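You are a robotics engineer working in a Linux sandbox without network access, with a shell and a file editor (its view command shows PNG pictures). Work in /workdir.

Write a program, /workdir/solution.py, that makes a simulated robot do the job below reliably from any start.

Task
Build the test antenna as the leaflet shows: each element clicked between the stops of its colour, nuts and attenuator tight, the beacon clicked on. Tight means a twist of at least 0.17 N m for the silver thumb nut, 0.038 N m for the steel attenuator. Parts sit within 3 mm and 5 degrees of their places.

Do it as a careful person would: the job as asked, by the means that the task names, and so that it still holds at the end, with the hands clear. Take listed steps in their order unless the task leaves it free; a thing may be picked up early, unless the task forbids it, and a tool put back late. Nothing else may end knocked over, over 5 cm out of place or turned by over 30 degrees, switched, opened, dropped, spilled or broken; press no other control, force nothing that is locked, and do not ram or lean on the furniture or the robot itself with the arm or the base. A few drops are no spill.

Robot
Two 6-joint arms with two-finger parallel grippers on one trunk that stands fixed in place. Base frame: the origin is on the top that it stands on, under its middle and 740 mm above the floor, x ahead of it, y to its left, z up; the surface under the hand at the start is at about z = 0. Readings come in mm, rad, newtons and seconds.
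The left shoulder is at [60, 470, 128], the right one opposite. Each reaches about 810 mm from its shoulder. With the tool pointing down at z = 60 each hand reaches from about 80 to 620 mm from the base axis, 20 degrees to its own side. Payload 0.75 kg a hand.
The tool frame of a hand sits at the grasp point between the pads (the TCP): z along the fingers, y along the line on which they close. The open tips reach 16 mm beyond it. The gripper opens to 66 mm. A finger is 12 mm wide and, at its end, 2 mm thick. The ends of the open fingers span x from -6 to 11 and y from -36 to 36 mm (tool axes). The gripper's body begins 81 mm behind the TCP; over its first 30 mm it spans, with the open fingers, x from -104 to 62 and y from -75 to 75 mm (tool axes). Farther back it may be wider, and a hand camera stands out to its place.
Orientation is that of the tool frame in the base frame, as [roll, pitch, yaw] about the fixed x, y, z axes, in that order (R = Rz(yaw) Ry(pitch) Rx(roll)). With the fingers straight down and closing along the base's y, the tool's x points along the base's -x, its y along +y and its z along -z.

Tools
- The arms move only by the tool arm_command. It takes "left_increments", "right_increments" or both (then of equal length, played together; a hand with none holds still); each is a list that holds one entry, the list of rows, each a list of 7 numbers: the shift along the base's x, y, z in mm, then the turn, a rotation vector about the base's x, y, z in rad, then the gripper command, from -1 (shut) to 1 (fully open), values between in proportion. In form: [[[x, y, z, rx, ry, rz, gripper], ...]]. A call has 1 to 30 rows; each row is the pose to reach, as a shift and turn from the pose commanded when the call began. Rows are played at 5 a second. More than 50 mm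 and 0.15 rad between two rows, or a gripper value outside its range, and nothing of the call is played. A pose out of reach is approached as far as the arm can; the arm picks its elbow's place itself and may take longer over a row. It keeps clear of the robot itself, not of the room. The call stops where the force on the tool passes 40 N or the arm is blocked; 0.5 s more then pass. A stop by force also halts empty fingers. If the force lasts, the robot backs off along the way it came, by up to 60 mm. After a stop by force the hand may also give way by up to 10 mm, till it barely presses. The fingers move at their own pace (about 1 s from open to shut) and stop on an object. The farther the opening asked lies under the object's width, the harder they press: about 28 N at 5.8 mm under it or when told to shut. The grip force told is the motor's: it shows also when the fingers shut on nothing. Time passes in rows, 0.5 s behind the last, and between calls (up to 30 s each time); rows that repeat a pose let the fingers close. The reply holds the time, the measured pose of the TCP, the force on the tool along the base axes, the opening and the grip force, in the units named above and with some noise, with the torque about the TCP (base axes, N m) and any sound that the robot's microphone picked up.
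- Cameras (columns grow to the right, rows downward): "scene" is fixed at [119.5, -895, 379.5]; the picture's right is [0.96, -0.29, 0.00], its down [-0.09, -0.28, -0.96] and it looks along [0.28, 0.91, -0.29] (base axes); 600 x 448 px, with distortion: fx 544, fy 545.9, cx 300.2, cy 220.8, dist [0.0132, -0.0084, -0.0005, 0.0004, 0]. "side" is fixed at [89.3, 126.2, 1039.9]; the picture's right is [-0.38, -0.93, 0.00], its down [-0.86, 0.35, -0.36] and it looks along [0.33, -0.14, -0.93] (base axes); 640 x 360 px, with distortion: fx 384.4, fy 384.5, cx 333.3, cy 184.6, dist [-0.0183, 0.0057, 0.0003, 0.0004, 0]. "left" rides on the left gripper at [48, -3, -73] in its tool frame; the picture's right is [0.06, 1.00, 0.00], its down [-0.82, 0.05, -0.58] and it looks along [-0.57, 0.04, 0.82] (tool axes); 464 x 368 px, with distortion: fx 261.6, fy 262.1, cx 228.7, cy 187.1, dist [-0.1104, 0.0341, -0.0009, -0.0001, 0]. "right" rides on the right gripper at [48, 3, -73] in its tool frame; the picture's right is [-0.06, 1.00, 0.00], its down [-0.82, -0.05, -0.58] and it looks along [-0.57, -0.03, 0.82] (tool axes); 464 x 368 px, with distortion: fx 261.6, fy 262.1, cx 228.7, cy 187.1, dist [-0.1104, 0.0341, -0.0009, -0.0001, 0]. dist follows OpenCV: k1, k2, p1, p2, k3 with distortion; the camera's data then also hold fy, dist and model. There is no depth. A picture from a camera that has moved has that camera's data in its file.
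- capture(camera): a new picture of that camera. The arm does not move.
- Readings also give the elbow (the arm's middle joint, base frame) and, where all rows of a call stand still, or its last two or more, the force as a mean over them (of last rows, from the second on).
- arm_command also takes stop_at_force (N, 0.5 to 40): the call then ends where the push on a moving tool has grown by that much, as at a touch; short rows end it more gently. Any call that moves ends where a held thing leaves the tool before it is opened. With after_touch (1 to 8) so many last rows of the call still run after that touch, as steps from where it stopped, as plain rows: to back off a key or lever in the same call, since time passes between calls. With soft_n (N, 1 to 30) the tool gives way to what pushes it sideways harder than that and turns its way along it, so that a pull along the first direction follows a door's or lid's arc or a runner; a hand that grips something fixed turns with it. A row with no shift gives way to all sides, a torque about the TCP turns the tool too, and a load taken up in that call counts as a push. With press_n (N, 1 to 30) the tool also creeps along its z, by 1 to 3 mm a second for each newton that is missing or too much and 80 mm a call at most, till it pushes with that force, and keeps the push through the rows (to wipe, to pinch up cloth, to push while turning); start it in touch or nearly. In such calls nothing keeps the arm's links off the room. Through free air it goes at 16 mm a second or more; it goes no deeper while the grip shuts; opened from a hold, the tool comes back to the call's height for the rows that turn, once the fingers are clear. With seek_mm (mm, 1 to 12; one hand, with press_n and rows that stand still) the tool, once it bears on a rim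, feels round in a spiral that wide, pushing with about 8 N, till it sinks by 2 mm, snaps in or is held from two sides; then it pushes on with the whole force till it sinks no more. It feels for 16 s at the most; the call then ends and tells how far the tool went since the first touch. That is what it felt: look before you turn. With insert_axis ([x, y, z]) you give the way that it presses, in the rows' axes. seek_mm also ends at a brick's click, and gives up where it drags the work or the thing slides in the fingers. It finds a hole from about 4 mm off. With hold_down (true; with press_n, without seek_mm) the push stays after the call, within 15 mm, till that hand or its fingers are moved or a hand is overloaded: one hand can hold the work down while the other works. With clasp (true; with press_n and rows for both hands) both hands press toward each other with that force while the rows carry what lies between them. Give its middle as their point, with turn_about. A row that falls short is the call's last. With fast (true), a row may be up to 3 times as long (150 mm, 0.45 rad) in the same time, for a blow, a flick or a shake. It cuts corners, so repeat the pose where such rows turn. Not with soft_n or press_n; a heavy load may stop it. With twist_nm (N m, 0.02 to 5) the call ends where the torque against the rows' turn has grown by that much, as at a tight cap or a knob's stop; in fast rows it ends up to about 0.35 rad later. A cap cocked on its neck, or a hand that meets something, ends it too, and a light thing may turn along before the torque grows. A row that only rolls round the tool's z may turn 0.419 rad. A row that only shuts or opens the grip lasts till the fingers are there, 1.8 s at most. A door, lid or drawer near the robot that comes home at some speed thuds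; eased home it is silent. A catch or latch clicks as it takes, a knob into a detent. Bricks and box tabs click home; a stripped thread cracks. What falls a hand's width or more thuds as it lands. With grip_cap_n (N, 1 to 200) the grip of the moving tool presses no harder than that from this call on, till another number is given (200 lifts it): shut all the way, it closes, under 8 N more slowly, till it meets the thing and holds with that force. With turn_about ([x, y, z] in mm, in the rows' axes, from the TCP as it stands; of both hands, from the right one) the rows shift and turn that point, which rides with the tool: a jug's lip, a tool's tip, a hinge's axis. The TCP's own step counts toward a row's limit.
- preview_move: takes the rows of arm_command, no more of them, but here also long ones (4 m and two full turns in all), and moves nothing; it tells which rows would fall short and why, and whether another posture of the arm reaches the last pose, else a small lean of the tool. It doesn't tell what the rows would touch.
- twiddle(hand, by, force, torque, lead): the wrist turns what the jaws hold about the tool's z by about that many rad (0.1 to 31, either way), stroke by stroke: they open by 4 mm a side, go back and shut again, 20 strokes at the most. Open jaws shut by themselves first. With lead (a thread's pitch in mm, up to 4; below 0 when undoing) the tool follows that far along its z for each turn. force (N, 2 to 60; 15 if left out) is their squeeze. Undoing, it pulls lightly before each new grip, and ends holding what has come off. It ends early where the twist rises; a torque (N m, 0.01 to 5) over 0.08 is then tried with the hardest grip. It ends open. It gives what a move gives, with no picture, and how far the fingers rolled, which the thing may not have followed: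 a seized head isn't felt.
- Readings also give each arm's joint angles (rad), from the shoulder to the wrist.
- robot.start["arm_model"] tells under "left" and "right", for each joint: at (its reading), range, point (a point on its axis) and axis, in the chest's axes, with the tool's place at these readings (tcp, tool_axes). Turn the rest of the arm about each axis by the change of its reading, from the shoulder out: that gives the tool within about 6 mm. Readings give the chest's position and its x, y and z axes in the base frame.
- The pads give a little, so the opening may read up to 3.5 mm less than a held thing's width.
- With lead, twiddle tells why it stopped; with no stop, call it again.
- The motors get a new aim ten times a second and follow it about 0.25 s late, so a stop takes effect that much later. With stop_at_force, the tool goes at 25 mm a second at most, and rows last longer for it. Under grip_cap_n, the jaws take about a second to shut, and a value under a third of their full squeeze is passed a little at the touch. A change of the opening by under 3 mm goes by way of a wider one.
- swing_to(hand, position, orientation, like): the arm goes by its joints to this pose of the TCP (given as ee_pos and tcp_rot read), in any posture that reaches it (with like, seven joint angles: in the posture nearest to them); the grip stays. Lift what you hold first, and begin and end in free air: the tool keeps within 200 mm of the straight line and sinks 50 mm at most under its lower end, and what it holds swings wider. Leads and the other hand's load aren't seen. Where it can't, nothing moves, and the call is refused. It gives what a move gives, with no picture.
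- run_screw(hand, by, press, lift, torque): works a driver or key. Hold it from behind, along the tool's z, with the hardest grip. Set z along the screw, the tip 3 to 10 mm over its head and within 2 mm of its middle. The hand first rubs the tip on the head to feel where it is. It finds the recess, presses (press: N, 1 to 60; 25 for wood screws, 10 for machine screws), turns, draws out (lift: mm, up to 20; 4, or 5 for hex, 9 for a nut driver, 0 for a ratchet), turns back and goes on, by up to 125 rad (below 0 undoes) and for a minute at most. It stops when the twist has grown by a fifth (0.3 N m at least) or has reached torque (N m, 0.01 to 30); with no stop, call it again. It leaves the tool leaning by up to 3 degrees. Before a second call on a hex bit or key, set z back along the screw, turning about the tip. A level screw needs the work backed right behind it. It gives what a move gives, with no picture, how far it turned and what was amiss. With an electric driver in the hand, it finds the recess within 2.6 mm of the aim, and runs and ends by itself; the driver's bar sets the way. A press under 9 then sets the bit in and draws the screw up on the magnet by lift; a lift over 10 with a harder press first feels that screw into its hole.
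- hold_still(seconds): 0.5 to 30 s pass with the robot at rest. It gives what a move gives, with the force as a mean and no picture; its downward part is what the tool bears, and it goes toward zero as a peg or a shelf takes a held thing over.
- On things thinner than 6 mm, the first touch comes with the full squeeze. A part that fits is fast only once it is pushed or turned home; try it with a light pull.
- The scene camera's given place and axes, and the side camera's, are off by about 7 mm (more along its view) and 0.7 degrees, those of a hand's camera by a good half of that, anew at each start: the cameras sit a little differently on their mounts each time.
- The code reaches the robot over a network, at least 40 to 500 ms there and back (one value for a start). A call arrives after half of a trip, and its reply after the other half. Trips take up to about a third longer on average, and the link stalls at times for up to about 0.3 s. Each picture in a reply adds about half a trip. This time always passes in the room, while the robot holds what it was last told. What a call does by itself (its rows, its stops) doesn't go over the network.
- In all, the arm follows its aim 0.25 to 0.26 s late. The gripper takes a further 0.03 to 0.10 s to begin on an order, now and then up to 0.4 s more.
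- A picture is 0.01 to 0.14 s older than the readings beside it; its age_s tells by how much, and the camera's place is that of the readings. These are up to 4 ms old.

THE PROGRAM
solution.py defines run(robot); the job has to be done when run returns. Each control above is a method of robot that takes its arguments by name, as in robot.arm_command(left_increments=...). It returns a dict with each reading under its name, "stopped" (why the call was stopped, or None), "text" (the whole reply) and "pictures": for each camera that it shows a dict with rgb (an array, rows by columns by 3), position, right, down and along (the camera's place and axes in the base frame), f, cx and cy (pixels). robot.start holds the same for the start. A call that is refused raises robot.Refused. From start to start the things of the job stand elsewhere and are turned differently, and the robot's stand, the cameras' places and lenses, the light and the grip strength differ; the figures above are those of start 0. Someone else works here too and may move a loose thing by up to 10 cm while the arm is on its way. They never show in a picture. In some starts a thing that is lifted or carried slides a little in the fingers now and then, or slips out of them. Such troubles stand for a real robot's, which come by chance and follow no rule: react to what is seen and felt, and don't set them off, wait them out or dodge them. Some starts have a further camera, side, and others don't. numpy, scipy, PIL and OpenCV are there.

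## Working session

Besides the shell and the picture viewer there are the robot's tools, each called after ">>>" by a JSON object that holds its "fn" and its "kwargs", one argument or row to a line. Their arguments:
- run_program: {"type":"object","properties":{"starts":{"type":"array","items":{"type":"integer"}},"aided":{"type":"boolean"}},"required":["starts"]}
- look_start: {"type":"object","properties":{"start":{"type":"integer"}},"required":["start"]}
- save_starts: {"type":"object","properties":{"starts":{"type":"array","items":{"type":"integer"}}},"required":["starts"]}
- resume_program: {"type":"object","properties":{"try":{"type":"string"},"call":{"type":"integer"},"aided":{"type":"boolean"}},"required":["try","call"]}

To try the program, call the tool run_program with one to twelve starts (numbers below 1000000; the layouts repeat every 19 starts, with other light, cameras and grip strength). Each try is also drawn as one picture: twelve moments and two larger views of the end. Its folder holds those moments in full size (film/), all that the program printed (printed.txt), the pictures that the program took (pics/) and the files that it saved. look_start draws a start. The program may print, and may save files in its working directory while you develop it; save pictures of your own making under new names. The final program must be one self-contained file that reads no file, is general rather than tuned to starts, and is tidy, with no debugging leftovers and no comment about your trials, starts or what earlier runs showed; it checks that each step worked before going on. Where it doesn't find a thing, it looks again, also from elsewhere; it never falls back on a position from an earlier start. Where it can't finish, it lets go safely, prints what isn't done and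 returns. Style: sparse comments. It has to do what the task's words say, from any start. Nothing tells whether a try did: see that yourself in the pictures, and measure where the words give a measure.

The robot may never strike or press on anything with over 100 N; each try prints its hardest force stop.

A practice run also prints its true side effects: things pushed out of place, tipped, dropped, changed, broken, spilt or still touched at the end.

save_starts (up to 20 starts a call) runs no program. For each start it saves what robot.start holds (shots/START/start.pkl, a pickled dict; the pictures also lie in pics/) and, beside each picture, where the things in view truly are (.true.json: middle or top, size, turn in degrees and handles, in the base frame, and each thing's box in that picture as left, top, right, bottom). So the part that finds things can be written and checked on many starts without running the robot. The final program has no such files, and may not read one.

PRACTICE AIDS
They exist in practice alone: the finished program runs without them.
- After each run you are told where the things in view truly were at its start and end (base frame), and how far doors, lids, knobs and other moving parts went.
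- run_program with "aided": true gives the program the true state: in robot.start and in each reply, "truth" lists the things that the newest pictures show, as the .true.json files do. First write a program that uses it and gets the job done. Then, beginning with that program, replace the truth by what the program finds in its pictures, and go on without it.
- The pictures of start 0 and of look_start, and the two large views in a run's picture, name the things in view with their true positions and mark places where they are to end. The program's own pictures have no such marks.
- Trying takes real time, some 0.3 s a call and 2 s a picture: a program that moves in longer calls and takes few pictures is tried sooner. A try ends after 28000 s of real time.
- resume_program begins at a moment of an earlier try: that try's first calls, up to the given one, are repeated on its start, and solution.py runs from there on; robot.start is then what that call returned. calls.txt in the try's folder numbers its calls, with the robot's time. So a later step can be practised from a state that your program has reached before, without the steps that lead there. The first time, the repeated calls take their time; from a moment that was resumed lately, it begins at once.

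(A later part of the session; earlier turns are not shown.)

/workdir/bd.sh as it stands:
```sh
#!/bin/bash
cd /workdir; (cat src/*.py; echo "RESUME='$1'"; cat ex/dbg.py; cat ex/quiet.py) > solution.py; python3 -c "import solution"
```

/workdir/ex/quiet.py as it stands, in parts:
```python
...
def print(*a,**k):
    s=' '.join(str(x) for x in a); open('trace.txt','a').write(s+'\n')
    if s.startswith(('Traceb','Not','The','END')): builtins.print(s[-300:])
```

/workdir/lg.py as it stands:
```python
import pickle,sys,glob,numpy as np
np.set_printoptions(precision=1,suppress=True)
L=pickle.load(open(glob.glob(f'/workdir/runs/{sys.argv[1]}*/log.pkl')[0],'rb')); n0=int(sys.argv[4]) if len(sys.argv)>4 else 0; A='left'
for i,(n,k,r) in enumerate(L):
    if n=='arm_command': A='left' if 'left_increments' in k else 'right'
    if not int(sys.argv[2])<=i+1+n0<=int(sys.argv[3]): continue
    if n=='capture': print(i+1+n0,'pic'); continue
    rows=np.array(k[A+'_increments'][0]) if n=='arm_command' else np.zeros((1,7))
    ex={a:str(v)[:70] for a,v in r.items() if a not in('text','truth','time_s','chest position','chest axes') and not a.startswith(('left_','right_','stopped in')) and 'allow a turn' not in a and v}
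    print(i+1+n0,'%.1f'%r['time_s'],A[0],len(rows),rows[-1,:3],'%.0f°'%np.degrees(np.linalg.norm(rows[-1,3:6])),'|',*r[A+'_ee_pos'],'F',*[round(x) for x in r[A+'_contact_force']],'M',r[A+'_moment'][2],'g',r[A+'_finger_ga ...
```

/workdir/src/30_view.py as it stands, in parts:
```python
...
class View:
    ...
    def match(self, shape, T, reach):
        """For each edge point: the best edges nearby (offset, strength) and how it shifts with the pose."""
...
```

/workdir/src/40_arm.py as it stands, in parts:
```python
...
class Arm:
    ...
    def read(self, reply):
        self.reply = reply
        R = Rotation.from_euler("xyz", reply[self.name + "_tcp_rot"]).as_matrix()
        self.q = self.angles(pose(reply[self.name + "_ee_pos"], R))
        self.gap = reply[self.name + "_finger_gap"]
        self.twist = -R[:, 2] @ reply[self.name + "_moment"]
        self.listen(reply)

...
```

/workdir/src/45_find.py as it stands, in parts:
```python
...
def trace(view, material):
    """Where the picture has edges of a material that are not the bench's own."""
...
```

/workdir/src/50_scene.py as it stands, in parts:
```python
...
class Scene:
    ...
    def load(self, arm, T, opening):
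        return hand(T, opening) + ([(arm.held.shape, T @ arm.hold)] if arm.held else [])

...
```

View /workdir/v_end.png

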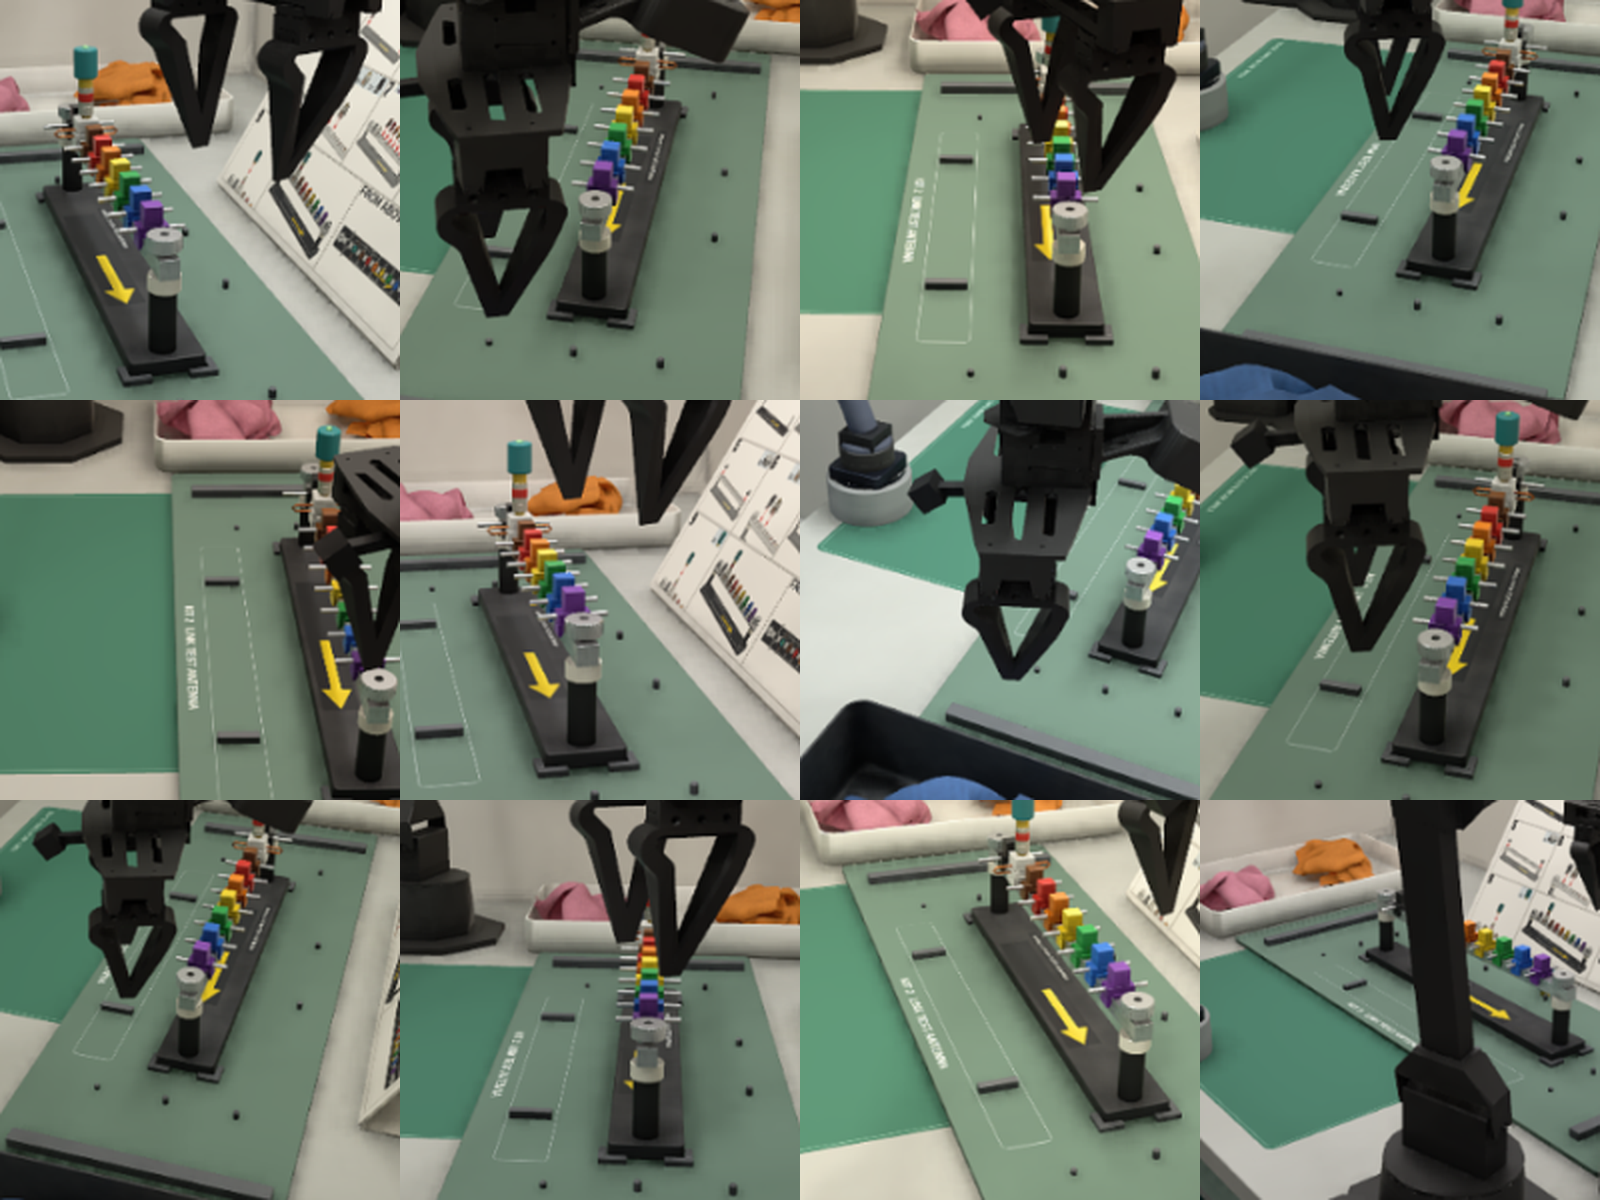

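```bash
cd /workdir && cat > chk.py <<'E'
import sys,glob,re,pickle
for d in sorted(glob.glob(f'runs/{sys.argv[1]}_*')):
    L=open(d+'/trace.txt').read().split('\n')
    out=[];seq=[];kind=None
    for l in L:
        m=re.match(r'\d+ t\d+ carry (\w+)',l)
        if m: kind=m.group(1)
        m=re.match(r'\s+\d+ turn (\S+) \w+ .* M(\S+)',l)
        if m: seq.append((float(m.group(1)),-float(m.group(2))))
        if ' confirm ' in l and seq and prev.split()[1:2]==['turn']:
            out.append('%s[%.1f] %s'%(kind[:3],seq[-1][0],' '.join('%.2f'%s[1] for s in seq[-3:]))); seq=[]
        prev=l
    log=pickle.load(open(d+'/log.pkl','rb'))
    h=' '.join(str(r.get('heard') or '') for n,k,r in log if isinstance(r,dict))
    conf=[float(l.split()[2]) for l in L if ' confirm ' in l]
    print(d[-3:],'snap-pop',h.count('snap')-h.count('pop'),'pops',h.count('pop'),'thud',h.count('thud'),'crack',h.count('crack'),'conf %.2f'%min(conf or [0]),'|',' | '.join(out), '|', [l for l in L if l.startswith(('The ant','Not done'))])
E
python3 chk.py 042
```

```text
228 snap-pop 10 pops 1 thud 0 crack 0 conf 0.73 | nut[-0.1] 0.19 0.28 0.32 | nut[-0.2] 0.21 0.30 0.38 | att[0.6] 0.09 0.03 0.16 | ['The antenna is built.']
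229 snap-pop 10 pops 0 thud 0 crack 0 conf 0.71 | nut[-1.4] 0.18 0.29 0.29 | nut[0.1] 0.18 0.23 0.27 | att[0.7] 0.04 0.09 0.12 | ['The antenna is built.']
230 snap-pop 8 pops 3 thud 0 crack 0 conf 0.77 | nut[-0.1] 0.13 0.26 0.32 | nut[-0.8] 0.14 0.23 0.33 | ['Not done: white element, attenuator, beacon']
231 snap-pop 10 pops 2 thud 0 crack 0 conf 0.78 | nut[-0.3] 0.17 0.28 0.36 | nut[-0.1] 0.15 0.23 0.28 | att[0.6] 0.05 0.09 0.19 | ['The antenna is built.']
232 snap-pop 10 pops 1 thud 0 crack 0 conf 0.76 | nut[-0.7] 0.21 0.29 0.32 | nut[-0.1] 0.21 0.35 0.42 | att[2.3] -0.04 0.08 0.18 | ['The antenna is built.']
234 snap-pop 10 pops 2 thud 0 crack 0 conf 0.73 | nut[-0.1] 0.14 0.23 0.32 | nut[-1.7] 0.19 0.28 0.25 | att[0.7] 0.02 0.07 0.10 | ['The antenna is built.']
235 snap-pop 10 pops 1 thud 0 crack 0 conf 0.74 | nut[-0.7] 0.20 0.33 0.31 | nut[0.0] 0.16 0.22 0.28 | att[0.7] -0.01 0.10 0.14 | ['The antenna is built.']
236 snap-pop 10 pops 1 thud 0 crack 0 conf 0.77 | nut[-1.7] 0.02 0.24 0.31 | nut[-2.4] 0.21 0.37 0.38 | att[0.4] 0.07 0.14 0.10 | ['The antenna is built.']
238 snap-pop 10 pops 2 thud 0 crack 0 conf 0.76 | nut[0.0] 0.16 0.23 0.33 | nut[-0.4] 0.19 0.24 0.28 | att[0.4] 0.04 0.12 0.10 | ['The antenna is built.']
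239 snap-pop 10 pops 4 thud 0 crack 0 conf 0.74 | nut[-1.0] 0.18 0.27 0.30 | nut[-0.1] 0.19 0.25 0.31 | att[0.7] -0.00 0.10 0.11 | ['The antenna is built.']
240 snap-pop 10 pops 2 thud 0 crack 0 conf 0.74 | nut[-1.5] 0.18 0.24 0.33 | nut[-2.6] 0.21 0.30 0.28 | att[0.6] 0.07 0.10 0.09 | ['The antenna is built.']
244 snap-pop 10 pops 2 thud 0 crack 0 conf 0.69 | nut[-6.0] 0.17 0.22 0.27 | nut[-0.5] 0.06 0.30 0.36 | att[0.3] 0.07 0.12 0.21 | ['The antenna is built.']
```

```bash
cd /workdir && python3 lg.py 042_start230 605 612; python3 lg.py 042_start230 646 658;  python3 lg.py 042_start230 678 682; python3 lg.py 042_start230 741 750; cat src/25_kit.py | sed -n 1,105p
```

```text
605 pic
606 1026.9 r 4 [ 24.    0.1 -29.8] 2° | 363.6 -9.5 155.1 F -10 -14 -5 M 0.02 g 12.3 32.8 
607 1027.7 r 1 [1.3 1.9 0.1] 1° | 364.9 -8.1 155.0 F -4 -7 -1 M 0.0 g 12.3 33.2 
608 1028.5 r 1 [-1.7 -1.4 -0.1] 1° | 364.6 -8.9 152.1 F -5 -8 -3 M 0.02 g 12.3 33.4 
609 1029.3 r 1 [-0.6 -0.1  2. ] 0° | 363.8 -9.4 154.2 F -9 -14 -5 M -0.02 g 12.3 33.2 
610 1030.7 r 4 [-1.6 -0.5 11.9] 2° | 363.4 -8.9 146.9 F 12 16 3 M -0.01 g 12.3 33.6 ['heardpop']
611 1033.4 r 10 [  0.9   0.7 -27.6] 3° | 363.3 -8.9 146.7 F -8 -13 0 M -0.03 g 12.3 32.8 
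612 1035.0 r 3 [-0.3 -0.3 16.2] 2° | 363.1 -9.4 145.5 F 7 10 3 M 0.01 g 31.5 0.1 
646 1083.4 r 1 [-0.6 -2.4 -0.1] 1° | 363.4 -9.2 153.7 F -6 -8 -5 M -0.01 g 23.5 0.1 
647 1085.9 r 3 [-0.5  0.7  1.3] 0° | 364.0 -9.2 155.8 F 2 3 2 M -0.03 g 13.4 3.5 
648 1095.0 r 24 [  1.    0.5 -12.8] 160° | 363.8 -8.4 148.7 F 1 2 1 M 0.01 g 13.4 2.1 
649 1096.6 r 5 [-0.  -0.  -0.1] 36° | 363.6 -9.1 146.7 F -6 -7 0 M 0.06 g 13.4 1.5 
650 1098.0 r 3 [-0.7 -0.3  5.5] 1° | 363.5 -9.2 146.5 F 2 2 -1 M -0.05 g 23.6 0.1 
651 1100.4 r 9 [-0.   0.1  0.2] 195° | 364.2 -9.0 144.9 F -5 -6 -3 M -0.03 g 23.6 0.0 
652 1101.3 r 1 [-1.1 -0.9 16.3] 2° | 363.6 -9.3 150.3 F 9 14 2 M 0.01 g 23.6 0.0 
653 1102.2 r 1 [0.2 0.3 2.1] 0° | 363.8 -9.4 153.9 F 9 14 2 M 0.02 g 23.6 0.1 
654 1103.0 r 1 [ 0.2  0.3 -1.9] 0° | 363.9 -8.8 153.4 F 11 17 4 M 0.06 g 23.6 0.0 
655 1105.0 r 3 [ 0.9  0.6 -9.3] 1° | 363.9 -8.7 149.7 F 5 7 0 M 0.02 g 13.7 2.0 
656 1112.9 r 24 [  0.5   0.6 -18.7] 159° | 363.8 -7.9 142.5 F 6 8 6 M 0.04 g 14.0 2.6 
657 1114.5 r 5 [-0.  -0.  -0.1] 36° | 364.1 -7.9 139.5 F 0 0 0 M 0.03 g 13.7 2.3 
658 1115.9 r 3 [0.  0.5 4.5] 1° | 364.1 -7.9 139.7 F -2 -3 -2 M 0.02 g 23.9 0.0 
678 1144.8 r 1 [-0.8 -1.3 -3.6] 1° | 364.2 -8.5 151.3 F 7 11 4 M -0.01 g 23.3 0.0 
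679 1146.6 r 3 [-0.1 -0.   1.8] 0° | 364.1 -9.1 147.0 F 10 15 4 M 0.0 g 13.7 1.3 
680 1154.0 r 24 [  0.4  -0.1 -19.5] 159° | 363.7 -8.2 136.0 F 6 7 4 M 0.05 g 13.7 1.1 
681 1155.7 r 5 [-0.  -0.  -0.1] 36° | 364.4 -9.0 134.8 F -1 -2 -1 M 0.04 g 12.9 3.2 ['heardpop']
682 1157.1 r 3 [ 0.2 -0.   2.8] 1° | 364.4 -9.0 135.1 F 0 -1 -2 M -0.02 g 29.8 0.1 
741 1241.4 r 1 [-0.3 -0.3 -6. ] 1° | 364.0 -9.0 152.5 F -7 -10 -5 M -0.03 g 23.4 0.0 
742 1243.9 r 3 [-0.4  0.1  2.8] 0° | 364.0 -8.5 155.3 F -8 -13 -2 M -0.02 g 13.4 2.3 
743 1249.5 r 24 [  0.4   0.9 -12.6] 159° | 364.2 -8.5 140.2 F 4 6 4 M 0.05 g 13.4 2.5 
744 1251.1 r 5 [-0.  -0.  -0.1] 36° | 364.1 -8.6 136.9 F -5 -8 0 M -0.01 g 13.4 2.1 
745 1252.5 r 3 [ 0.  -0.2 -3.3] 0° | 363.6 -8.7 131.6 F 8 13 4 M 0.0 g 23.5 0.1 
746 1254.9 r 9 [-0.3  0.2 -4.9] 195° | 362.2 -7.8 136.0 F -9 -12 -4 M 0.01 g 23.5 0.0 ['heardpop']
747 1256.0 r 1 [ 1.4 -1.3 17.2] 1° | 364.8 -9.0 155.8 F 0 1 2 M -0.02 g 23.5 0.0 
748 1257.0 r 1 [-1.   0.6 -4.5] 0° | 363.7 -8.8 146.8 F -4 -4 -1 M -0.06 g 23.5 0.0 
749 1257.8 r 1 [ 0.5 -0.1  4.5] 0° | 363.8 -8.4 152.1 F 4 8 4 M -0.01 g 23.5 0.0 
750 1260.2 r 3 [-1.   0.2  2.9] 0° | 363.4 -9.2 147.7 F -1 0 -2 M 0.01 g 0.0 13.0 
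# ---------------------------------------------------------------- the kit, in the bench's frame

# Per material: range of log brightness, log(R/G), log(B/G), spread along and across that hue.
COLOURS = {
    "table": (-0.5, 0.3, 0.01, -0.03, 0.05, 0.05), "board": (-0.7, -0.15, -0.16, -0.1, 0.05, 0.04),
    "mat": (-0.7, -0.15, -0.43, -0.15, 0.1, 0.05), "dark": (-1.9, -0.6, 0.0, 0.01, 0.06, 0.05),
    "paper": (-0.1, 0.6, 0.02, -0.04, 0.04, 0.04), "hole": (-2.8, -0.5, 0.01, 0.0, 0.2, 0.2),
    "metal": (-0.8, 0.6, -0.04, -0.02, 0.1, 0.05), "steel": (-0.85, 0.6, -0.02, -0.11, 0.08, 0.08),
    "gold": (-0.9, 0.5, 0.13, -0.6, 0.22, 0.07), "copper": (-0.8, 0.5, 0.35, -0.38, 0.22, 0.1),
    "black": (-2.6, -0.85, -0.1, -0.06, 0.17, 0.07), "white": (-0.6, 0.6, 0.0, -0.04, 0.05, 0.06),
    "cream": (-0.75, 0.6, -0.01, -0.06, 0.07, 0.06), "brown": (-1.5, -0.2, 0.33, -0.28, 0.13, 0.08),
    "red": (-1.0, 0.5, 0.95, -0.1, 0.3, 0.1), "orange": (-0.75, 0.5, 0.5, -0.75, 0.27, 0.12),
    "yellow": (-0.6, 0.6, 0.12, -1.1, 0.38, 0.08), "green": (-1.0, 0.3, -0.78, -0.57, 0.3, 0.07),
    "blue": (-1.0, 0.4, -0.53, 0.5, 0.23, 0.11), "purple": (-1.2, 0.3, 0.39, 0.62, 0.23, 0.1),
    "teal": (-1.2, 0.1, -0.7, 0.0, 0.22, 0.06),
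}
MATERIALS = list(COLOURS)
PALETTE = np.array(list(COLOURS.values()), "f4")

# Per element: the middle of its stops along the boom, and its length.
ELEMENTS = {"white": (-102, 62), "black": (-138, 68), "brown": (-64, 55), "red": (-30, 54), "orange": (4, 53),
            "yellow": (38, 52), "green": (72, 51), "blue": (106, 50), "purple": (140, 49)}
BASE_X, BASE_TOP, STUD_Y, STUD_TOP, BOARD_TOP = 365.0, 22.0, 176.0, 104.0, 8.0
LEG, BOOM_SIDE, SIDE_WALL = 9.0, 15.0, 710.0


def bench():
    arrow = (BASE_TOP - 1, BASE_TOP + 0.2)
    S = [(slab(130, 380, (0, BOARD_TOP), 10) + [355, 0, 0], "board"),
         (slab(150, 243.7, (0, 0.3), 10) + [140.5, 98.5, 0], "mat"),
         (slab(27.8, 191.8, (BOARD_TOP, BASE_TOP), 4) + [BASE_X, 0, 0], "dark"),
         (box(4.4, (-72, 0.1), arrow) + [357.3, 0, 0], "yellow"),
         (np.r_[box(13.2, (-72,), arrow), box((0,), (-98,), arrow)] + [357.3, 0, 0], "yellow"),
         (box((0, 2), 203.1, (0, 330)) @ ry(30).T + [526.1, 0, 8.5], "paper")]
    for s in (-1, 1):
        stud = [BASE_X, s * STUD_Y, 0]
        S += [(box(112.7, 7, (BOARD_TOP, 17.4)) + [361.1, s * 320.3, 0], "dark"),
              (box(16.8, 3.7, (BOARD_TOP, 15)) + [273, s * 120.1, 0], "dark"),
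              (drum(2.9, BASE_TOP, 90.5, 12) + stud, "steel"),
              (lathe((2.9, 90.5), (2.9, STUD_TOP - 2), (1.4, STUD_TOP), n=12) + stud, "metal")]
        S += [(drum(2.5, BOARD_TOP, 15, 12) + [x, s * y, 0], "dark")
              for x, y in ((295, 236), (360, 236), (425, 236), (450, 60))]
        for t in (-1, 1):
            S += [(box((t * 27.8, t * 34.5), (s * 178, s * 198.5), (BOARD_TOP, 12.5)) + [BASE_X, 0, 0], "dark"),
                  (box((t * 14, t * 34.5), (s * 191.8, s * 198.5), (BOARD_TOP, 12.5)) + [BASE_X, 0, 0], "dark")]
    return Shape(S, 7)


def saddle(half, colour):
    legs = [np.r_[box(half, (s * 7.7, s * 11.3), (4, LEG)), box(half, (s * 10, s * 11.3), (0,))] for s in (-1, 1)]
    return [(solid, colour) for solid in [box(half, 11.3, (LEG, 16.6))] + legs]


def parts():
    S = {colour: saddle(6.8, colour) + [(box(6.8, 6.8, (16.6, 32)), colour),
                                        (drum(1.3, -n / 2, n / 2, 12) @ rx(90).T + [0, 0, 14.3], "metal")]
         for colour, (_, n) in ELEMENTS.items()}
    S["white"] = saddle(10.9, "white") + [
        (box(10.9, 10, (16.6, 30)), "white"), (drum(4.6, 30, 32.6, 12), "gold"), (drum(2.9, 32.6, 39, 12), "gold"),
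        (np.r_[box(1, 27, (15.5, 23.5)), box(1, 31, (19.5,))], "copper")]
    S["post"] = [(drum(9.9, 0, 46), "black"), (drum(3.4, -0.1, 46.1, 12), "hole")]
    S["bush"] = [(drum(12, 0, 12, 28), "cream"), (drum(3.4, -0.1, 12.1, 12), "hole")]
    S["nut"] = [(drum(12.3, 3.7, 14, 28), "metal"), (drum(7, 0, 3.7, 12), "metal"), (drum(3.2, -0.1, 14.1, 12), "hole")]
    S["attenuator"] = [(drum(6.8, 0, 25.7), "steel"), (drum(6.9, 13.5, 20.9), "red"), (drum(2.7, 25.7, 34, 12), "gold")]
    S["beacon"] = [(drum(10.7, 10, 35.1), "teal"), (drum(6.2, 0, 10), "gold")]
    S["boom"] = [(box(190, 7.5, (0, BOOM_SIDE)), "metal")]
    for s in (-1, 1):
        S["boom"] += [(drum(3.7, -0.1, BOOM_SIDE + 0.1, 12) + [s * STUD_Y, 0, 0], "hole")]
        S["boom"] += [(box(1.3, 7.5, (BOOM_SIDE, 18.2)) + [x + s * (13 if colour == "white" else 9), 0, 0], colour)
                      for colour, (x, _) in ELEMENTS.items()]
    return {kind: Shape(solids, 3 if kind == "boom" else 1.5) for kind, solids in S.items()}


def finger(s, *depths):
    return np.concatenate([box((-1.4 - 0.358 * d, 8.63 + 0.206 * d), (s * 0.099 * d, s * (1.43 + 0.42 * d)), (15.9 - d,))
                           for d in depths])


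BENCH, SHAPES = bench(), parts()
STUD = Shape([(drum(2.9, -30, -13.3, 12), "steel"), (lathe((2.9, -13.3), (2.9, -2), (1.4, 0), n=12), "metal")], 1)
TABLE = Shape([(box((-47, 760), 720, (-30, 0)), "table")], 100)
# The tray, the bin and its heap, the leaflet's prop, the wall.
FURNITURE = Shape([(v, "dark") for v in (
    np.r_[box((208, 608), (398, 670), (0, 52)), box((230, 590), (430, 640), (76,))],
    box((208, 736), (-720, -391), (0, 80)),
    np.r_[box((250, 700), (-680, -425), (80,)), box((300, 660), (-600, -500), (185,))],
    np.r_[box((535, 745), 205, (0,)), box((695,), 205, (290,))], box((747, 760), 720, (0, 600)))], 12)
MAST = Shape([(drum(44, 0, 45, 12), "dark"), (drum(42, 45, 85, 12), "dark"),
              (np.r_[lathe((19, 80), n=8), lathe((19, 600), n=8) - 120 * EX], "dark")], 12)
STAND = Shape([(drum(113, 0, 22, 12), "black"), (drum(66, 22, 300, 12), "black")], 12)

TIP = np.array([3.6, 0, 15.9])
FINGERS = {s: Shape([(finger(s, 0, 50), "black")]) for s in (-1, 1)}
JAW = Shape([(np.r_[finger(1, 0, 56), box((-28, 29), (7, 29), (-74, -56))], "black")], 4)
JAW_SLICES = [finger(1, d, d + 15) for d in range(0, 90, 15)] + [box((0, 26), (5, 26), (-70, -44))]
# The fingers' rail, the camera, the bracket opposite, the wrist.
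PALM = Shape([(v, "black") for v in (
    box((-38, 30), 78, (-101, -72)), box((30, 63), 14, (-91, -71)),
    np.r_[box((-118, -38), 34, (-136, -112)), box((-112, -96), 34, (-93,))], drum(38, -225, -101, 8))], 10)


def hand(T, opening):
    return [(JAW, T @ pose((0, s * opening / 2, 0), np.diag([1, s, 1]))) for s in (-1, 1)] + [(PALM, T)]
```

```bash
cd /workdir && cat bx2.sh; ls -t ex | head -20; cat ex/dbg.py; cat ex/quiet.py; cat ex/$(ls -t ex | grep '^x' | head -1); grep -h HEARD runs/042_start236/trace.txt runs/042_start238/trace.txt; grep "carry attenuator True" runs/042*/trace.txt
```

```text
#!/bin/bash
cd /workdir; ./bd.sh /workdir/runs/027_start214/ck608.pkl; cat ex/xb.py ex/$1.py >> solution.py; python3 -c "import solution"
quiet.py
dbg.py
x12.py
x10.py
x11.py
x9.py
x8.py
x7.py
x6.py
xb.py
x5.py
x4.py
x3.py
x2.py
x1.py
e10.py
base.py
e9.py
e8.py
e7.py
# ---- development harness
import pickle, time, traceback, os, sys
np.set_printoptions(precision=1, suppress=True, linewidth=200)
T00=time.time(); LIMIT=5100
class Rec:
    def __init__(s, robot): s.robot=robot; s.start=robot.start; s.Refused=robot.Refused; s.n=0; s.t=0; s.log=[]
    def __getstate__(s): return {'n':s.n,'t':s.t}
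    def __setstate__(s,d): s.__dict__.update(d)
    def __getattr__(s,name):
        if name.startswith('__') or name=='robot': raise AttributeError(name)
        def call(**kw):
            if time.time()-T00>LIMIT: raise RuntimeError('out of time')
            r=getattr(s.robot,name)(**kw); s.n+=1; s.t=r.get('time_s',s.t)
            s.log.append((name,kw,{k:v for k,v in r.items() if k!='pictures'}))
            if r.get('heard') and 'snap' not in str(r['heard']): print('   HEARD',s.n,r['heard'])
            if r.get('stopped') and 'torque' not in r['stopped']: print('   STOP',s.n,r['stopped'])
            return r
        return call
def _draw(v,items,sc=1.5):
    im=cv2.resize(v.raw[...,::-1].copy(),None,fx=sc,fy=sc,interpolation=cv2.INTER_CUBIC)
    for sh,T in items:
        i,rim,uv,n,ln=v.outline(sh,T)
        for u,r in zip(uv,rim): cv2.circle(im,tuple((((u+.5)*sc-.5)*8).round().astype(int)),6,(255,0,255) if r else (255,255,0),-1,cv2.LINE_AA,3)
    return im
Arm.force=property(lambda s:np.array(s.reply[s.name+'_contact_force']))
def _f(v): return ','.join('%.1f'%x for x in v)
def checkpoint():
    S=JOB.scene
    if any(A.held for A in S.arms): return
    pickle.dump(dict(n=REC.n,arms=[{k:v for k,v in A.__dict__.items() if k not in ('robot','lens','reply','held','grasp')} for A in S.arms],
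        lens=[{k:v for k,v in A.lens.__dict__.items() if k in ('focal','middle','dist','free','gap')} for A in S.arms],parts=[(p.T,p.last_seen,p.mounted) for p in S.parts]),open('ck%d.pkl'%REC.n,'wb'))
def note(tag,*a):
    if not a: print(REC.n,tag)
    elif isinstance(a[0],View):
        v,sh,T,T0,sc=a; d=at(T,sh.middle)-at(T0,sh.middle); r=rotvec(T@inv(T0))/DEG
        if tag=='hold': d=d@v.tool[:3,:3]; r=r@v.tool[:3,:3]
        print(' ',REC.n,tag,'%.2f'%sc,_f(d),'r',_f(r))
        cv2.imwrite('d%04d_%s.jpg'%(REC.n,tag),_draw(v,[(sh,T)]))
    elif isinstance(a[0],Arm):
        A,T=a; print(' ',REC.n,tag[:28],_f(at(A.tool(),15*EZ)-at(T,15*EZ)),'F',','.join('%.0f'%x for x in A.reply[A.name+'_contact_force']),'M%.2f'%(np.array(A.reply[A.name+'_moment'])@A.tool()[:3,2]),'q%.2f'%A.q[5],'g',A.gap,A.heard)
    elif isinstance(a[0],Route):
        r=a[0]; checkpoint(); print(REC.n,'t%.0f'%REC.t,tag,r.pick.arm.name,'p%d'%r.pick.grasp.pitch,'c%.1f/%.1f'%(r.pick.cost,r.place.cost),'o%.0f'%(r.pick.opening-r.pick.grasp.width),at(r.pick.tool,TIP).round(),at(r.place.tool,TIP).round())
    else: print(' ',REC.n,tag,a[0][:3,3].round(),'T%.0f'%angle(a[0][:3,2],EZ))
    sys.stdout.flush()
def restore(f):
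    d=pickle.load(open(f,'rb')); J=Job.__new__(Job); S=J.scene=Scene.__new__(Scene); S.parts=J.parts=leaflet(); S.rng=np.random.default_rng(0); S.arms=[]
    for a,l in zip(d['arms'],d['lens']):
        A=Arm.__new__(Arm); A.__dict__.update(a); A.robot=REC; A.held=A.grasp=None; A.lens=View.__new__(View); A.lens.__dict__.update(l); A.lens.arm=A; S.arms.append(A)
    for p,s in zip(S.parts,d['parts']): p.T,p.last_seen,p.mounted=s
    for A in S.arms: A.pops=[]; A.clicks=0
    S.arms[0].clicks=sum(p.mounted and p.bearer is not None and p.kind not in SCREWS for p in S.parts); J.suspects=[]
    for p in S.parts: p.was_home=p.mounted
    J.planner,J.worker=Planner(S),Worker(S); REC.n=d['n']; J.begin=lambda:None
    return J
_run,_Job=run,Job
def run(robot):
    global REC,Job
    REC=Rec(robot); t=time.process_time(); t0=time.time()
    def Job(r):
        global JOB,Job
        Job=_Job; JOB=restore(RESUME) if RESUME else Job(r); return JOB
    try: _run(REC)
    except Exception: print(traceback.format_exc())
    pickle.dump(REC.log,open('log.pkl','wb')); print('END real %.0f calls'%(time.time()-t0),REC.n,'t%.0f'%REC.t,'cpu %.0f'%(time.process_time()-t))
import builtins
def print(*a,**k):
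    s=' '.join(str(x) for x in a); open('trace.txt','a').write(s+'\n')
    if s.startswith(('Traceb','Not','The','END')): builtins.print(s[-300:])
def _run(R):
    setup(R); A.grip(30); A.line(over(100,40),pace=5)
    P.T=shifted(P.goal(),2.5*EZ); P.slack=23.2
    N=S.parts[5]; pl=J.planner.mounts(N)[0]
    S.fly(A,hover(N,pl.tool),pl.opening); W.sight(A,N,1.5); A.line(shifted(pl.tool,14*EZ)); A.line(pl.tool,pace=5)
    def sweep(d,n):
        o=[]
        for k in range(n):
            s=A.roll(A.q[5]-d,.05,4); o.append('%.2f:%.2f'%(A.q[5],A.twist))
        print(*o,A.gap,A.heard)
    W.regrip(pl,N,0,1.2); A.bear(4,grip_cap_n=200); sweep(-.07,12); sweep(.07,18); sweep(-.07,14); A.grip(34)
    print(W.tighten(pl,N,-.6)); W.regrip(pl,N,-.6,1.2); A.bear(4,grip_cap_n=200); sweep(-.07,14); A.grip(34)
   HEARD 620 pop
runs/042_start228/trace.txt:650 t1174 carry attenuator True left p0 c0.7/0.6 o18 [467. 189.  18.] [368. 102. 130.]
runs/042_start229/trace.txt:632 t1113 carry attenuator True left p0 c1.8/0.6 o18 [453.  60.  18.] [362. 102. 130.]
runs/042_start230/trace.txt:594 t1006 carry attenuator True right p0 c1.8/1.1 o18 [453.  60.  18.] [368. 102. 130.]
runs/042_start231/trace.txt:642 t1156 carry attenuator True left p0 c0.5/0.6 o18 [181. 134.  10.] [368. 102. 130.]
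runs/042_start231/trace.txt:664 t1205 carry attenuator True left p0 c0.5/0.6 o18 [181. 135.  10.] [368. 102. 130.]
runs/042_start232/trace.txt:730 t1462 carry attenuator True left p0 c0.4/0.6 o18 [249.  48.  18.] [368. 102. 130.]
runs/042_start234/trace.txt:692 t1385 carry attenuator True left p0 c0.5/0.6 o18 [191.  25.  10.] [368. 102. 130.]
runs/042_start235/trace.txt:752 t1384 carry attenuator True left p0 c0.5/0.6 o18 [166.  68.  10.] [368. 102. 130.]
runs/042_start236/trace.txt:755 t1377 carry attenuator True left p0 c1.7/0.6 o18 [453.  61.  18.] [362. 102. 130.]
runs/042_start238/trace.txt:594 t1051 carry attenuator True left p0 c0.4/0.6 o18 [456. 284.  18.] [368. 102. 130.]
runs/042_start239/trace.txt:699 t1347 carry attenuator True left p0 c1.1/0.6 o18 [466. 210.  18.] [368. 102. 130.]
runs/042_start240/trace.txt:666 t1207 carry attenuator True left p0 c1.8/0.6 o18 [453.  60.  18.] [368. 102. 130.]
runs/042_start244/trace.txt:694 t1170 carry attenuator True right p0 c1.5/0.8 o18 [459.  17.  18.] [368. 102. 130.]
```

```bash
cd /workdir && cat src/47_parts.py src/50_scene.py src/60_plan.py
```

```text
# ---------------------------------------------------------------- the leaflet's steps, and ways to hold each part

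SCREWS, REVERSIBLE = ("nut", "attenuator"), ("post", "bush")
# Per kind, where to hold it: direction, height of the fingertips, width, and the steepest grasp that can mount it.
SIDES = {"post": [(0, 33, 19.8, 35), (0, 18, 19.8, -1)], "bush": [(0, 3, 24, 35)], "nut": [(0, 4, 24.6, 0)],
         "boom": [(0, 2, 15, 24), (180, 2, 15, 24)], "attenuator": [(0, 10, 13.6, 0)], "beacon": [(0, 19, 21.4, 35)],
         "white": [(90, 18, 21.8, 35), (0, 25, 20, -1), (0, -3, 22.6, -1), (0, 4, 22.6, -1)]}
ELEMENT_SIDES = [(90, 18.5, 13.6, 35), (0, 19.5, 13.6, -1), (0, 23, 13.6, -1), (0, -3, 22.6, -1), (0, 2, 22.6, -1)]
Grasp = namedtuple("Grasp", "tool width pitch mounts risk")


def grasps(kind):
    shape = SHAPES[kind]
    pitches = (12, 24, 35, 45, 55, 72, 90) + (() if kind in REVERSIBLE else (110, 125, 135, 145, 165))
    for pitch in [0] + [s * p for p in pitches for s in (1, -1)]:
        for yaw, height, width, steepest in SIDES.get(kind, ELEMENT_SIDES):
            for depth in [width / 7] if kind in ROUND else [1.2, -2.6] if abs(pitch) in (72, 90, 110) else [1.2]:
                R = rz(yaw) @ ry(-pitch) @ DOWN
                tip = (height + 5 * abs(np.sin(pitch * DEG))) * EZ + R[:, 2] * [depth, depth, 0]
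                tool = pose(tip - R @ (TIP * [0.2, 1, 1] if kind in SCREWS and not pitch else TIP), R)
                pads = at(tool, box((0, 4, 8), (width / 2 - 0.5,), (15, 13, 10, 7)))
                clear = min(apart(*piece, shape, HERE) for piece in hand(tool, width + 5)) > 1.3
                if clear and np.sum(shape.distance(pads) < 0) > (1 if kind in ROUND else 3):
                    risk = min(abs(pitch), 45) / 30 + 3 * (depth < 0)
                    yield Grasp(tool, width, abs(pitch), abs(pitch) <= steepest, risk)


class Part:
    """seat is its place on the part that bears it, and lead the way from where they first meet to that place."""

    def __init__(self, kind, bearer, seat, lead):
        self.kind, self.shape, self.bearer, self.seat, self.lead = kind, SHAPES[kind], bearer, seat, lead
        self.name = kind + " element" * (kind in ELEMENTS)
        self.T, self.last_seen, self.mounted, self.was_home, self.slack = None, None, False, False, 0
        self.grasps = list(grasps(kind))

    def goal(self):
        if self.bearer is None:
            return self.seat
        return (self.bearer.T if self.bearer.mounted else self.bearer.goal()) @ self.seat

    def middle(self):
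        return at(self.T, self.shape.middle)

    def started(self):
        """Whether it sits on its place, be it not yet home."""
        off = at(inv(self.goal()), self.T[:3, 3])
        return norm(off[:2]) < 3 and -3 < off[2] < self.lead + 2 and self.T[2, 2] > 0.99

    def lose(self):
        self.last_seen, self.T, self.mounted = self.middle(), None, False

    def twins(self, T):
        """The poses that look and serve the same as T."""
        yaws = range(0, 360, 15 if self.kind in ROUND else 360 if self.kind == "boom" else 180)
        flips = (0, 180) if self.kind in REVERSIBLE else (0,)
        return [T @ turned(HERE, rx(flip) @ rz(yaw), self.shape.middle) for flip in flips for yaw in yaws]


def leaflet():
    def pair(kind, z):
        return [Part(kind, None, pose((BASE_X, s * STUD_Y, z)), STUD_TOP - z) for s in (1, -1)]

    boom = Part("boom", None, pose((BASE_X, 0, 80), rz(-90)), STUD_TOP - 80)
    elements = [Part(colour, boom, pose((x, 0, BOOM_SIDE - LEG)), LEG) for colour, (x, _) in ELEMENTS.items()]
    attenuator = Part("attenuator", elements[0], pose(33.5 * EZ), 6)
    return [*pair("post", BASE_TOP), *pair("bush", 68), boom, *pair("nut", 95), *elements, attenuator,
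            Part("beacon", attenuator, pose(26.5 * EZ), 7.5)]


# ---------------------------------------------------------------- the scene: room to move, places to look from


def gaps(pieces, solids):
    return np.array([apart(*piece, *solid) - 3 * (piece[0] is PALM) for piece in pieces for solid in solids])


def room(pieces, solids):
    return gaps(pieces, solids).min()


def pointing(x, y, z, yaw, pitch):
    return pose((x, y, z), rz(yaw) @ ry(-pitch) @ DOWN)


class Scene:
    def __init__(self, robot):
        self.arms = [Arm(robot, "left"), Arm(robot, "right")]
        self.parts = leaflet()
        self.rng = np.random.default_rng(0)

    def solids(self, arm, *without):
        found = [(BENCH, HERE), (FURNITURE, HERE), (MAST, arm.foot)]
        for each in self.arms:
            found += [(STAND, each.foot @ pose(each.shoulder * [1, 1, 0]))]
            found += hand(each.tool(), each.gap) if each is not arm and each.parked else []
        return found + [(p.shape, p.T) for p in self.parts if p.T is not None and p not in (arm.held, *without)] + [
            (TABLE, HERE)]

    def load(self, arm, T, opening):
        return hand(T, opening) + ([(arm.held.shape, T @ arm.hold)] if arm.held else [])

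    # ---- travel

    def detours(self, arm, goal):
        def raised(T, z, x=np.inf):
            return pose((min(T[0, 3], x), T[1, 3], max(T[2, 3], z)), T[:3, :3])

        start = arm.tool()
        yield []
        for z in (90, 125, 160, 195, 240):
            yield [raised(start, z), raised(goal, z)]
        for z in (125, 170, 220):
            yield [raised(start, z), raised(start, z, 440), raised(goal, z, 440), raised(goal, z)]
        for _ in range(40):
            a, b = [T @ pose(-self.rng.uniform(0, 60) * EZ) for T in (start, goal)]
            p = at(arm.foot, self.rng.uniform([230, 0, 130], [420, 250, 250]) * [1, arm.side, 1])
            yield [a, raised(a, p[2]), pose(p, a[:3, :3]), pose(p, b[:3, :3]), raised(b, p[2]), b]

    def fly(self, arm, goal, opening=None):
        """Takes the hand to a pose through free air."""
        for other in self.arms:
            if other is not arm and not other.parked:
                self.park(other)
        solids, width = self.solids(arm), arm.gap if arm.held else max(arm.gap, opening or 0)

        def room_at(T):
            return room(self.load(arm, T, width), solids)

        ends = [(T[:3, 3], room_at(T) - 1) for T in (arm.tool(), goal)]
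        least, best = min(3, *(free for _, free in ends)), (15, None)
        for detour in self.detours(arm, goal):
            stops = [arm.q] + [np.clip(arm.joints(T), arm.lowest, HIGHEST) for T in detour + [goal]]
            legs = [(a, b) for a, b in zip(stops, stops[1:]) if abs(a - b).max() > 0.002]
            short = 0
            for T in (arm.tool(q) for leg in legs for q in arm.between(*leg, 18)):
                free = room_at(T)
                wanted = min(18, *(end + 0.15 * norm(T[:3, 3] - p) for p, end in ends))
                short = max(short, wanted - free if free > least else np.inf)
                if short > best[0] - 1:
                    break
            else:
                best = (short, legs)
            if best[0] < 2:
                break
        if best[1] is None:
            raise Trouble("no free way for the hand")
        arm.parked, path = False, []
        for a, b in best[1]:
            rows = arm.between(a, b, 30 if arm.held else 42)
            path += rows[:-1] + [b + (a - b) * 0.2 / len(rows), b]
        arm.play(path, opening)

    def rise(self, arm):
        """Lifts the hand, and what it holds, clear of what is round it."""
        start, solids, path = arm.tool(), self.solids(arm), []
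        way = EZ if arm.held else -start[:3, 2]
        for mm in range(5, 120, 5):
            T = shifted(start, mm * way)
            if arm.reaches(T):
                path.append(arm.joints(T))
            if not arm.reaches(T) or mm > 25 and room(self.load(arm, T, arm.gap), solids) > 6:
                break
        arm.play(path, touching=True)

    def rest_pose(self, arm):
        return arm.foot @ pointing(360, 390 * arm.side, 225, -20 * arm.side, 0)

    def park(self, arm):
        self.fly(arm, self.rest_pose(arm), None if arm.held else OPEN)
        arm.parked = True

    # ---- looking

    def look(self, arm, subject=None):
        view = arm.look()
        view.arm, view.screens = arm, self.screens(arm, subject)
        return view

    def screens(self, arm, subject=None):
        return self.solids(arm, subject, *self.loose())[:-1]

    def loose(self):
        return [part for part in self.parts if part.T is not None and not part.started()]

    def calibrate(self):
        views = []
        for arm in self.arms:
            arm.play(arm.between(arm.q, arm.q - 0.3 * np.eye(6)[0]), touching=True)
        for arm, other in (self.arms, self.arms[::-1]):
            other.play(other.between(other.q, other.joints(self.rest_pose(other))))
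            other.parked, arm.parked, own = True, False, []
            for x, y, z, yaw, pitch in ((330, 300, 230, 0, -20), (310, 110, 230, 0, -10), (330, 60, 170, 60, 0),
                                        (380, 130, 170, -60, 10), (170, 90, 230, 0, -20)):
                arm.play(arm.between(arm.q, arm.joints(pointing(x, arm.side * y, z, arm.side * yaw, pitch))))
                own.append(self.look(arm))
            for view in own:
                view.screens = []
            arm.locate(own)
            arm.lens = own[0]
            views += own
        for view in views:
            view.screens = self.screens(view.arm)
        return views

    def outlooks(self, arm, points, distance):
        """Poses at random from which the camera has one of the points clear of the fingers."""
        solids = self.solids(arm)
        for lean in np.linspace(18, 60, 900):
            yaw, pitch, roll, ahead, aside, far = self.rng.uniform(-1, 1, 6) * [180, lean, lean, 6, lean / 3, 0.15]
            R, ray = rz(yaw) @ ry(pitch) @ rx(roll) @ DOWN, (ry(ahead - 18) @ rx(aside))[:, 2]
            T = pose(self.rng.choice(points) - R @ (arm.mount[:3, 3] + distance * (1 + far) * ray), R)
            if T[2, 3] > 85 and arm.reaches(T) and room(hand(T, OPEN), solids) > 18:
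                view = copy.copy(arm.lens)
                view.tool, view.T, view.q = T, T @ arm.mount, arm.joints(T)
                view.screens = self.screens(arm)
                yield view

    def scan(self, points, distance, known=(), times=2, most=16):
        """Takes pictures until each point has been seen from about that distance and from so many sides."""
        def sight(view):
            rays = view.T[:3, 3] - points
            worth = np.clip(5 - 3 * norm(rays, axis=1) / distance, 0, 1) * np.clip(5 * unit(rays)[:, 2] - 2.4, 0, 1)
            return view, unit(rays), worth * view.sees(points)

        def take(_, rays, worth):
            nonlocal lack
            lack = np.maximum(lack - worth, 0)
            for _, others, value in options:
                value *= 1 - worth * np.clip(1.5 - norm(others - rays, axis=1) / 0.25, 0, 1)

        def merit(option):
            view, _, worth = option
            effort = abs(view.q - view.arm.q).max() + 3 * view.arm.parked
            return np.minimum(worth, lack) @ (1 + lack) * (1 - 0.04 * effort)

        options = [sight(view) for arm in self.arms
                   for view in itertools.islice(self.outlooks(arm, points, distance), 50 + len(points) // 5)]
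        lack, chosen, views = np.full(len(points), float(times)), [], []
        for view in known:
            take(*sight(view))
        while options and len(chosen) < most:
            option = options.pop(int(np.argmax([merit(o) for o in options])))
            if np.minimum(option[2], lack).sum() < min(6, 0.3 * len(points)):
                break
            take(*option)
            chosen.append(option[0])
        while chosen:
            view = min(chosen, key=lambda v: (v.arm.parked, abs(v.q - v.arm.q).max()))
            chosen.remove(view)
            with reporting():
                self.fly(view.arm, view.tool, OPEN)
                views.append(self.look(view.arm))
        return views

    def spots(self, region, pitch=30):
        P = grid(region, pitch, 8).reshape(-1, 3)
        fixed = self.solids(self.arms[0], *self.parts)
        return P[np.all([shape.distance(at(inv(T), P)) > 3 for shape, T in fixed], axis=0)]


# ---------------------------------------------------------------- planning grasps

STANDOFF, LIFT, STEEPEST = 36.0, 20.0, 56 * DEG
WOUND = 2.8
ASKEW = [rz(yaw) @ rx(roll) for yaw in (-22, 0, 22) for roll in (-12, 0, 12) if yaw or roll]
Stance = namedtuple("Stance", "cost arm grasp tool opening")
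Route = namedtuple("Route", "cost pick place mounts")
NO_STANCE, NO_ROUTE = Stance(np.inf, *[None] * 4), Route(np.inf, None, None, False)


def cheapest(options, default):
    return min(options, key=lambda option: option.cost, default=default)


def backed(T, mm):
    return T @ pose(-mm * EZ)


def hover(part, T):
    """From a tool pose that seats a part: where the camera sees both the part and its place."""
    return shifted(T, (part.lead + 14) * EZ - 20 * (part.kind != "boom") * unit(T[:3, 0] * [1, 1, 0]))


def stance(arm, part, grasp, T, solids, mounting=False):
    """The best way for an arm to have a part at T in this grasp."""
    def strain(way):
        q = np.array([arm.joints(X) for X in way])
        margin = np.minimum(q - arm.lowest, HIGHEST - q).min(0)
        crosswise = 4 * abs(way[0][0, 1]) * (mounting and part.bearer is not None)
        return 3 * np.exp(-margin / 0.07).sum() + 3 * (1 + way[0][2, 2]) + crosswise if margin.min() > 0.01 else np.inf

    tools = [X for X in (twin @ grasp.tool for twin in part.twins(T)) if -X[2, 2] > np.cos(STEEPEST)]
    ways = [[X, shifted(X, (part.lead + 4) * EZ), hover(part, X)] if mounting else
            [X, backed(X, 15), backed(X, STANDOFF), shifted(X, LIFT * EZ)] for X in tools if arm.reaches(X)]
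    best = NO_STANCE
    for cost, way in sorted(((strain(way), way) for way in ways), key=lambda option: option[0]):
        for spare, risk in ((18, 0), (12, 0.4), (7, 1.5)):
            crowding = 0
            for X, weight in zip([shifted(way[0], 5 * EZ)] + way, [5, 0.5, 5, 5, 5]):
                if cost + risk + crowding > best.cost - 0.7 or cost + crowding == np.inf:
                    break
                free = gaps(hand(X, grasp.width + spare), solids)
                crowding = max(crowding, weight * np.exp(-free / 3).sum() if free.min() > 1.2 else np.inf)
            else:
                best = cheapest([best, Stance(cost + risk + crowding, arm, grasp, way[0], grasp.width + spare)], None)
    return best


class Planner:
    def __init__(self, scene):
        self.scene = scene

    def antenna(self, part):
        """What will stand on the base by the time that a part is due."""
        earlier = self.scene.parts[:self.scene.parts.index(part)]
        return [(other.shape, other.goal()) for other in earlier if not other.mounted]

    def picks(self, part, more=()):
        """Ways to take a part up. Where none is roomy, the fingers may also come askew and swivel it as they shut."""
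        solids, least = {arm: self.scene.solids(arm, part) + list(more) for arm in self.scene.arms}, np.inf
        if min(room([(part.shape, shifted(part.T, LIFT * EZ))], others) for others in solids.values()) < 0:
            return
        for grasp, arm in itertools.product(part.grasps, solids):
            pick = stance(arm, part, grasp, part.T, solids[arm])
            least = min(least, pick.cost + grasp.risk)
            if pick.arm:
                yield pick._replace(cost=pick.cost + grasp.risk)
        for grasp, arm, R in itertools.product(part.grasps * bool(least > 9), solids, ASKEW):
            askew = grasp._replace(tool=grasp.tool @ turned(HERE, R, TIP), width=grasp.width + 2)
            pick = stance(arm, part, askew, part.T, solids[arm] + [(part.shape, part.T)])
            if pick.arm:
                yield pick._replace(cost=pick.cost + grasp.risk, grasp=grasp)

    def mount(self, arm, part, grasp):
        if not grasp.mounts:
            return NO_STANCE
        place = stance(arm, part, grasp, part.goal(), self.scene.solids(arm, part) + self.antenna(part), True)
        return place._replace(cost=place.cost + (grasp.pitch / 22) ** 2)

    def mounts(self, part):
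        return [cheapest((self.mount(arm, part, grasp) for grasp in part.grasps), None) for arm in self.scene.arms]

    def free_places(self, part, attitude):
        scene = self.scene
        solids = scene.solids(scene.arms[0], part)[1:-1] + self.antenna(part)
        for x, y, yaw in scene.rng.uniform([120, -290, 0], [480, 290, 360], (1500, 3)):
            R = rz(yaw) @ attitude
            T = rested(part.shape, pose([x, y, 0] - R @ part.shape.middle, R))
            ground = floor(at(T, part.shape.hull)[:, None] + box(8, 8, (0,)))
            if np.ptp(ground) < 1 and apart(part.shape, shifted(T, 9 * EZ), BENCH, HERE) > 8:
                if room([(part.shape, T)], solids) > 16:
                    yield T

    def relay(self, part, picks):
        """A place to set the part down: upright and ready for the arm that can mount it, or else nearer to that."""
        scene, best = self.scene, NO_ROUTE
        now = {arm: scene.solids(arm, part) for arm in scene.arms}
        mounts = self.mounts(part)
        for attitude in [ry(0), ry(90)] + [ry(180)] * bool(part.T[2, 2] < -0.3) + [part.T[:3, :3]]:
            turns = [Stance(8, arm, grasp, None, None) for arm in scene.arms for grasp in part.grasps
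                     if grasp.pitch == (45 if attitude[2, 2] > -0.3 else 135)]
            twins = part.twins(pose(R=attitude))
            apt = [pick for pick in sorted(picks, key=lambda option: option.cost)
                   if any(-(twin @ pick.grasp.tool)[2, 2] > np.cos(STEEPEST) for twin in twins)]
            for T in itertools.islice(self.free_places(part, attitude), (40 if part.kind in ROUND else 150) * bool(apt)):
                onward = min([25] + [s.cost + stance(s.arm, part, s.grasp, T, now[s.arm] + self.antenna(part)).cost
                                     for s in (mounts if T[2, 2] > 0.7 else turns) if s.arm])
                onward += 3 + norm((T - part.T)[:2, 3]) / 400
                for pick in apt[:8]:
                    if pick.cost + onward < best.cost:
                        place = stance(pick.arm, part, pick.grasp, T, now[pick.arm])
                        best = cheapest([best, Route(pick.cost + place.cost + onward, pick, place, False)], None)
            if best.pick:
                break
        return best

    def route(self, part, picks):
        best, tried = NO_ROUTE, []
        for pick in picks:
            place = self.mount(pick.arm, part, pick.grasp)
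            best = cheapest([best, Route(pick.cost + place.cost, pick, place, True)], None)
            if best.cost < min(6, (pick.grasp.pitch / 18) ** 2):
                return best
            tried.append(pick)
        return cheapest([best, self.relay(part, tried)], None)
```

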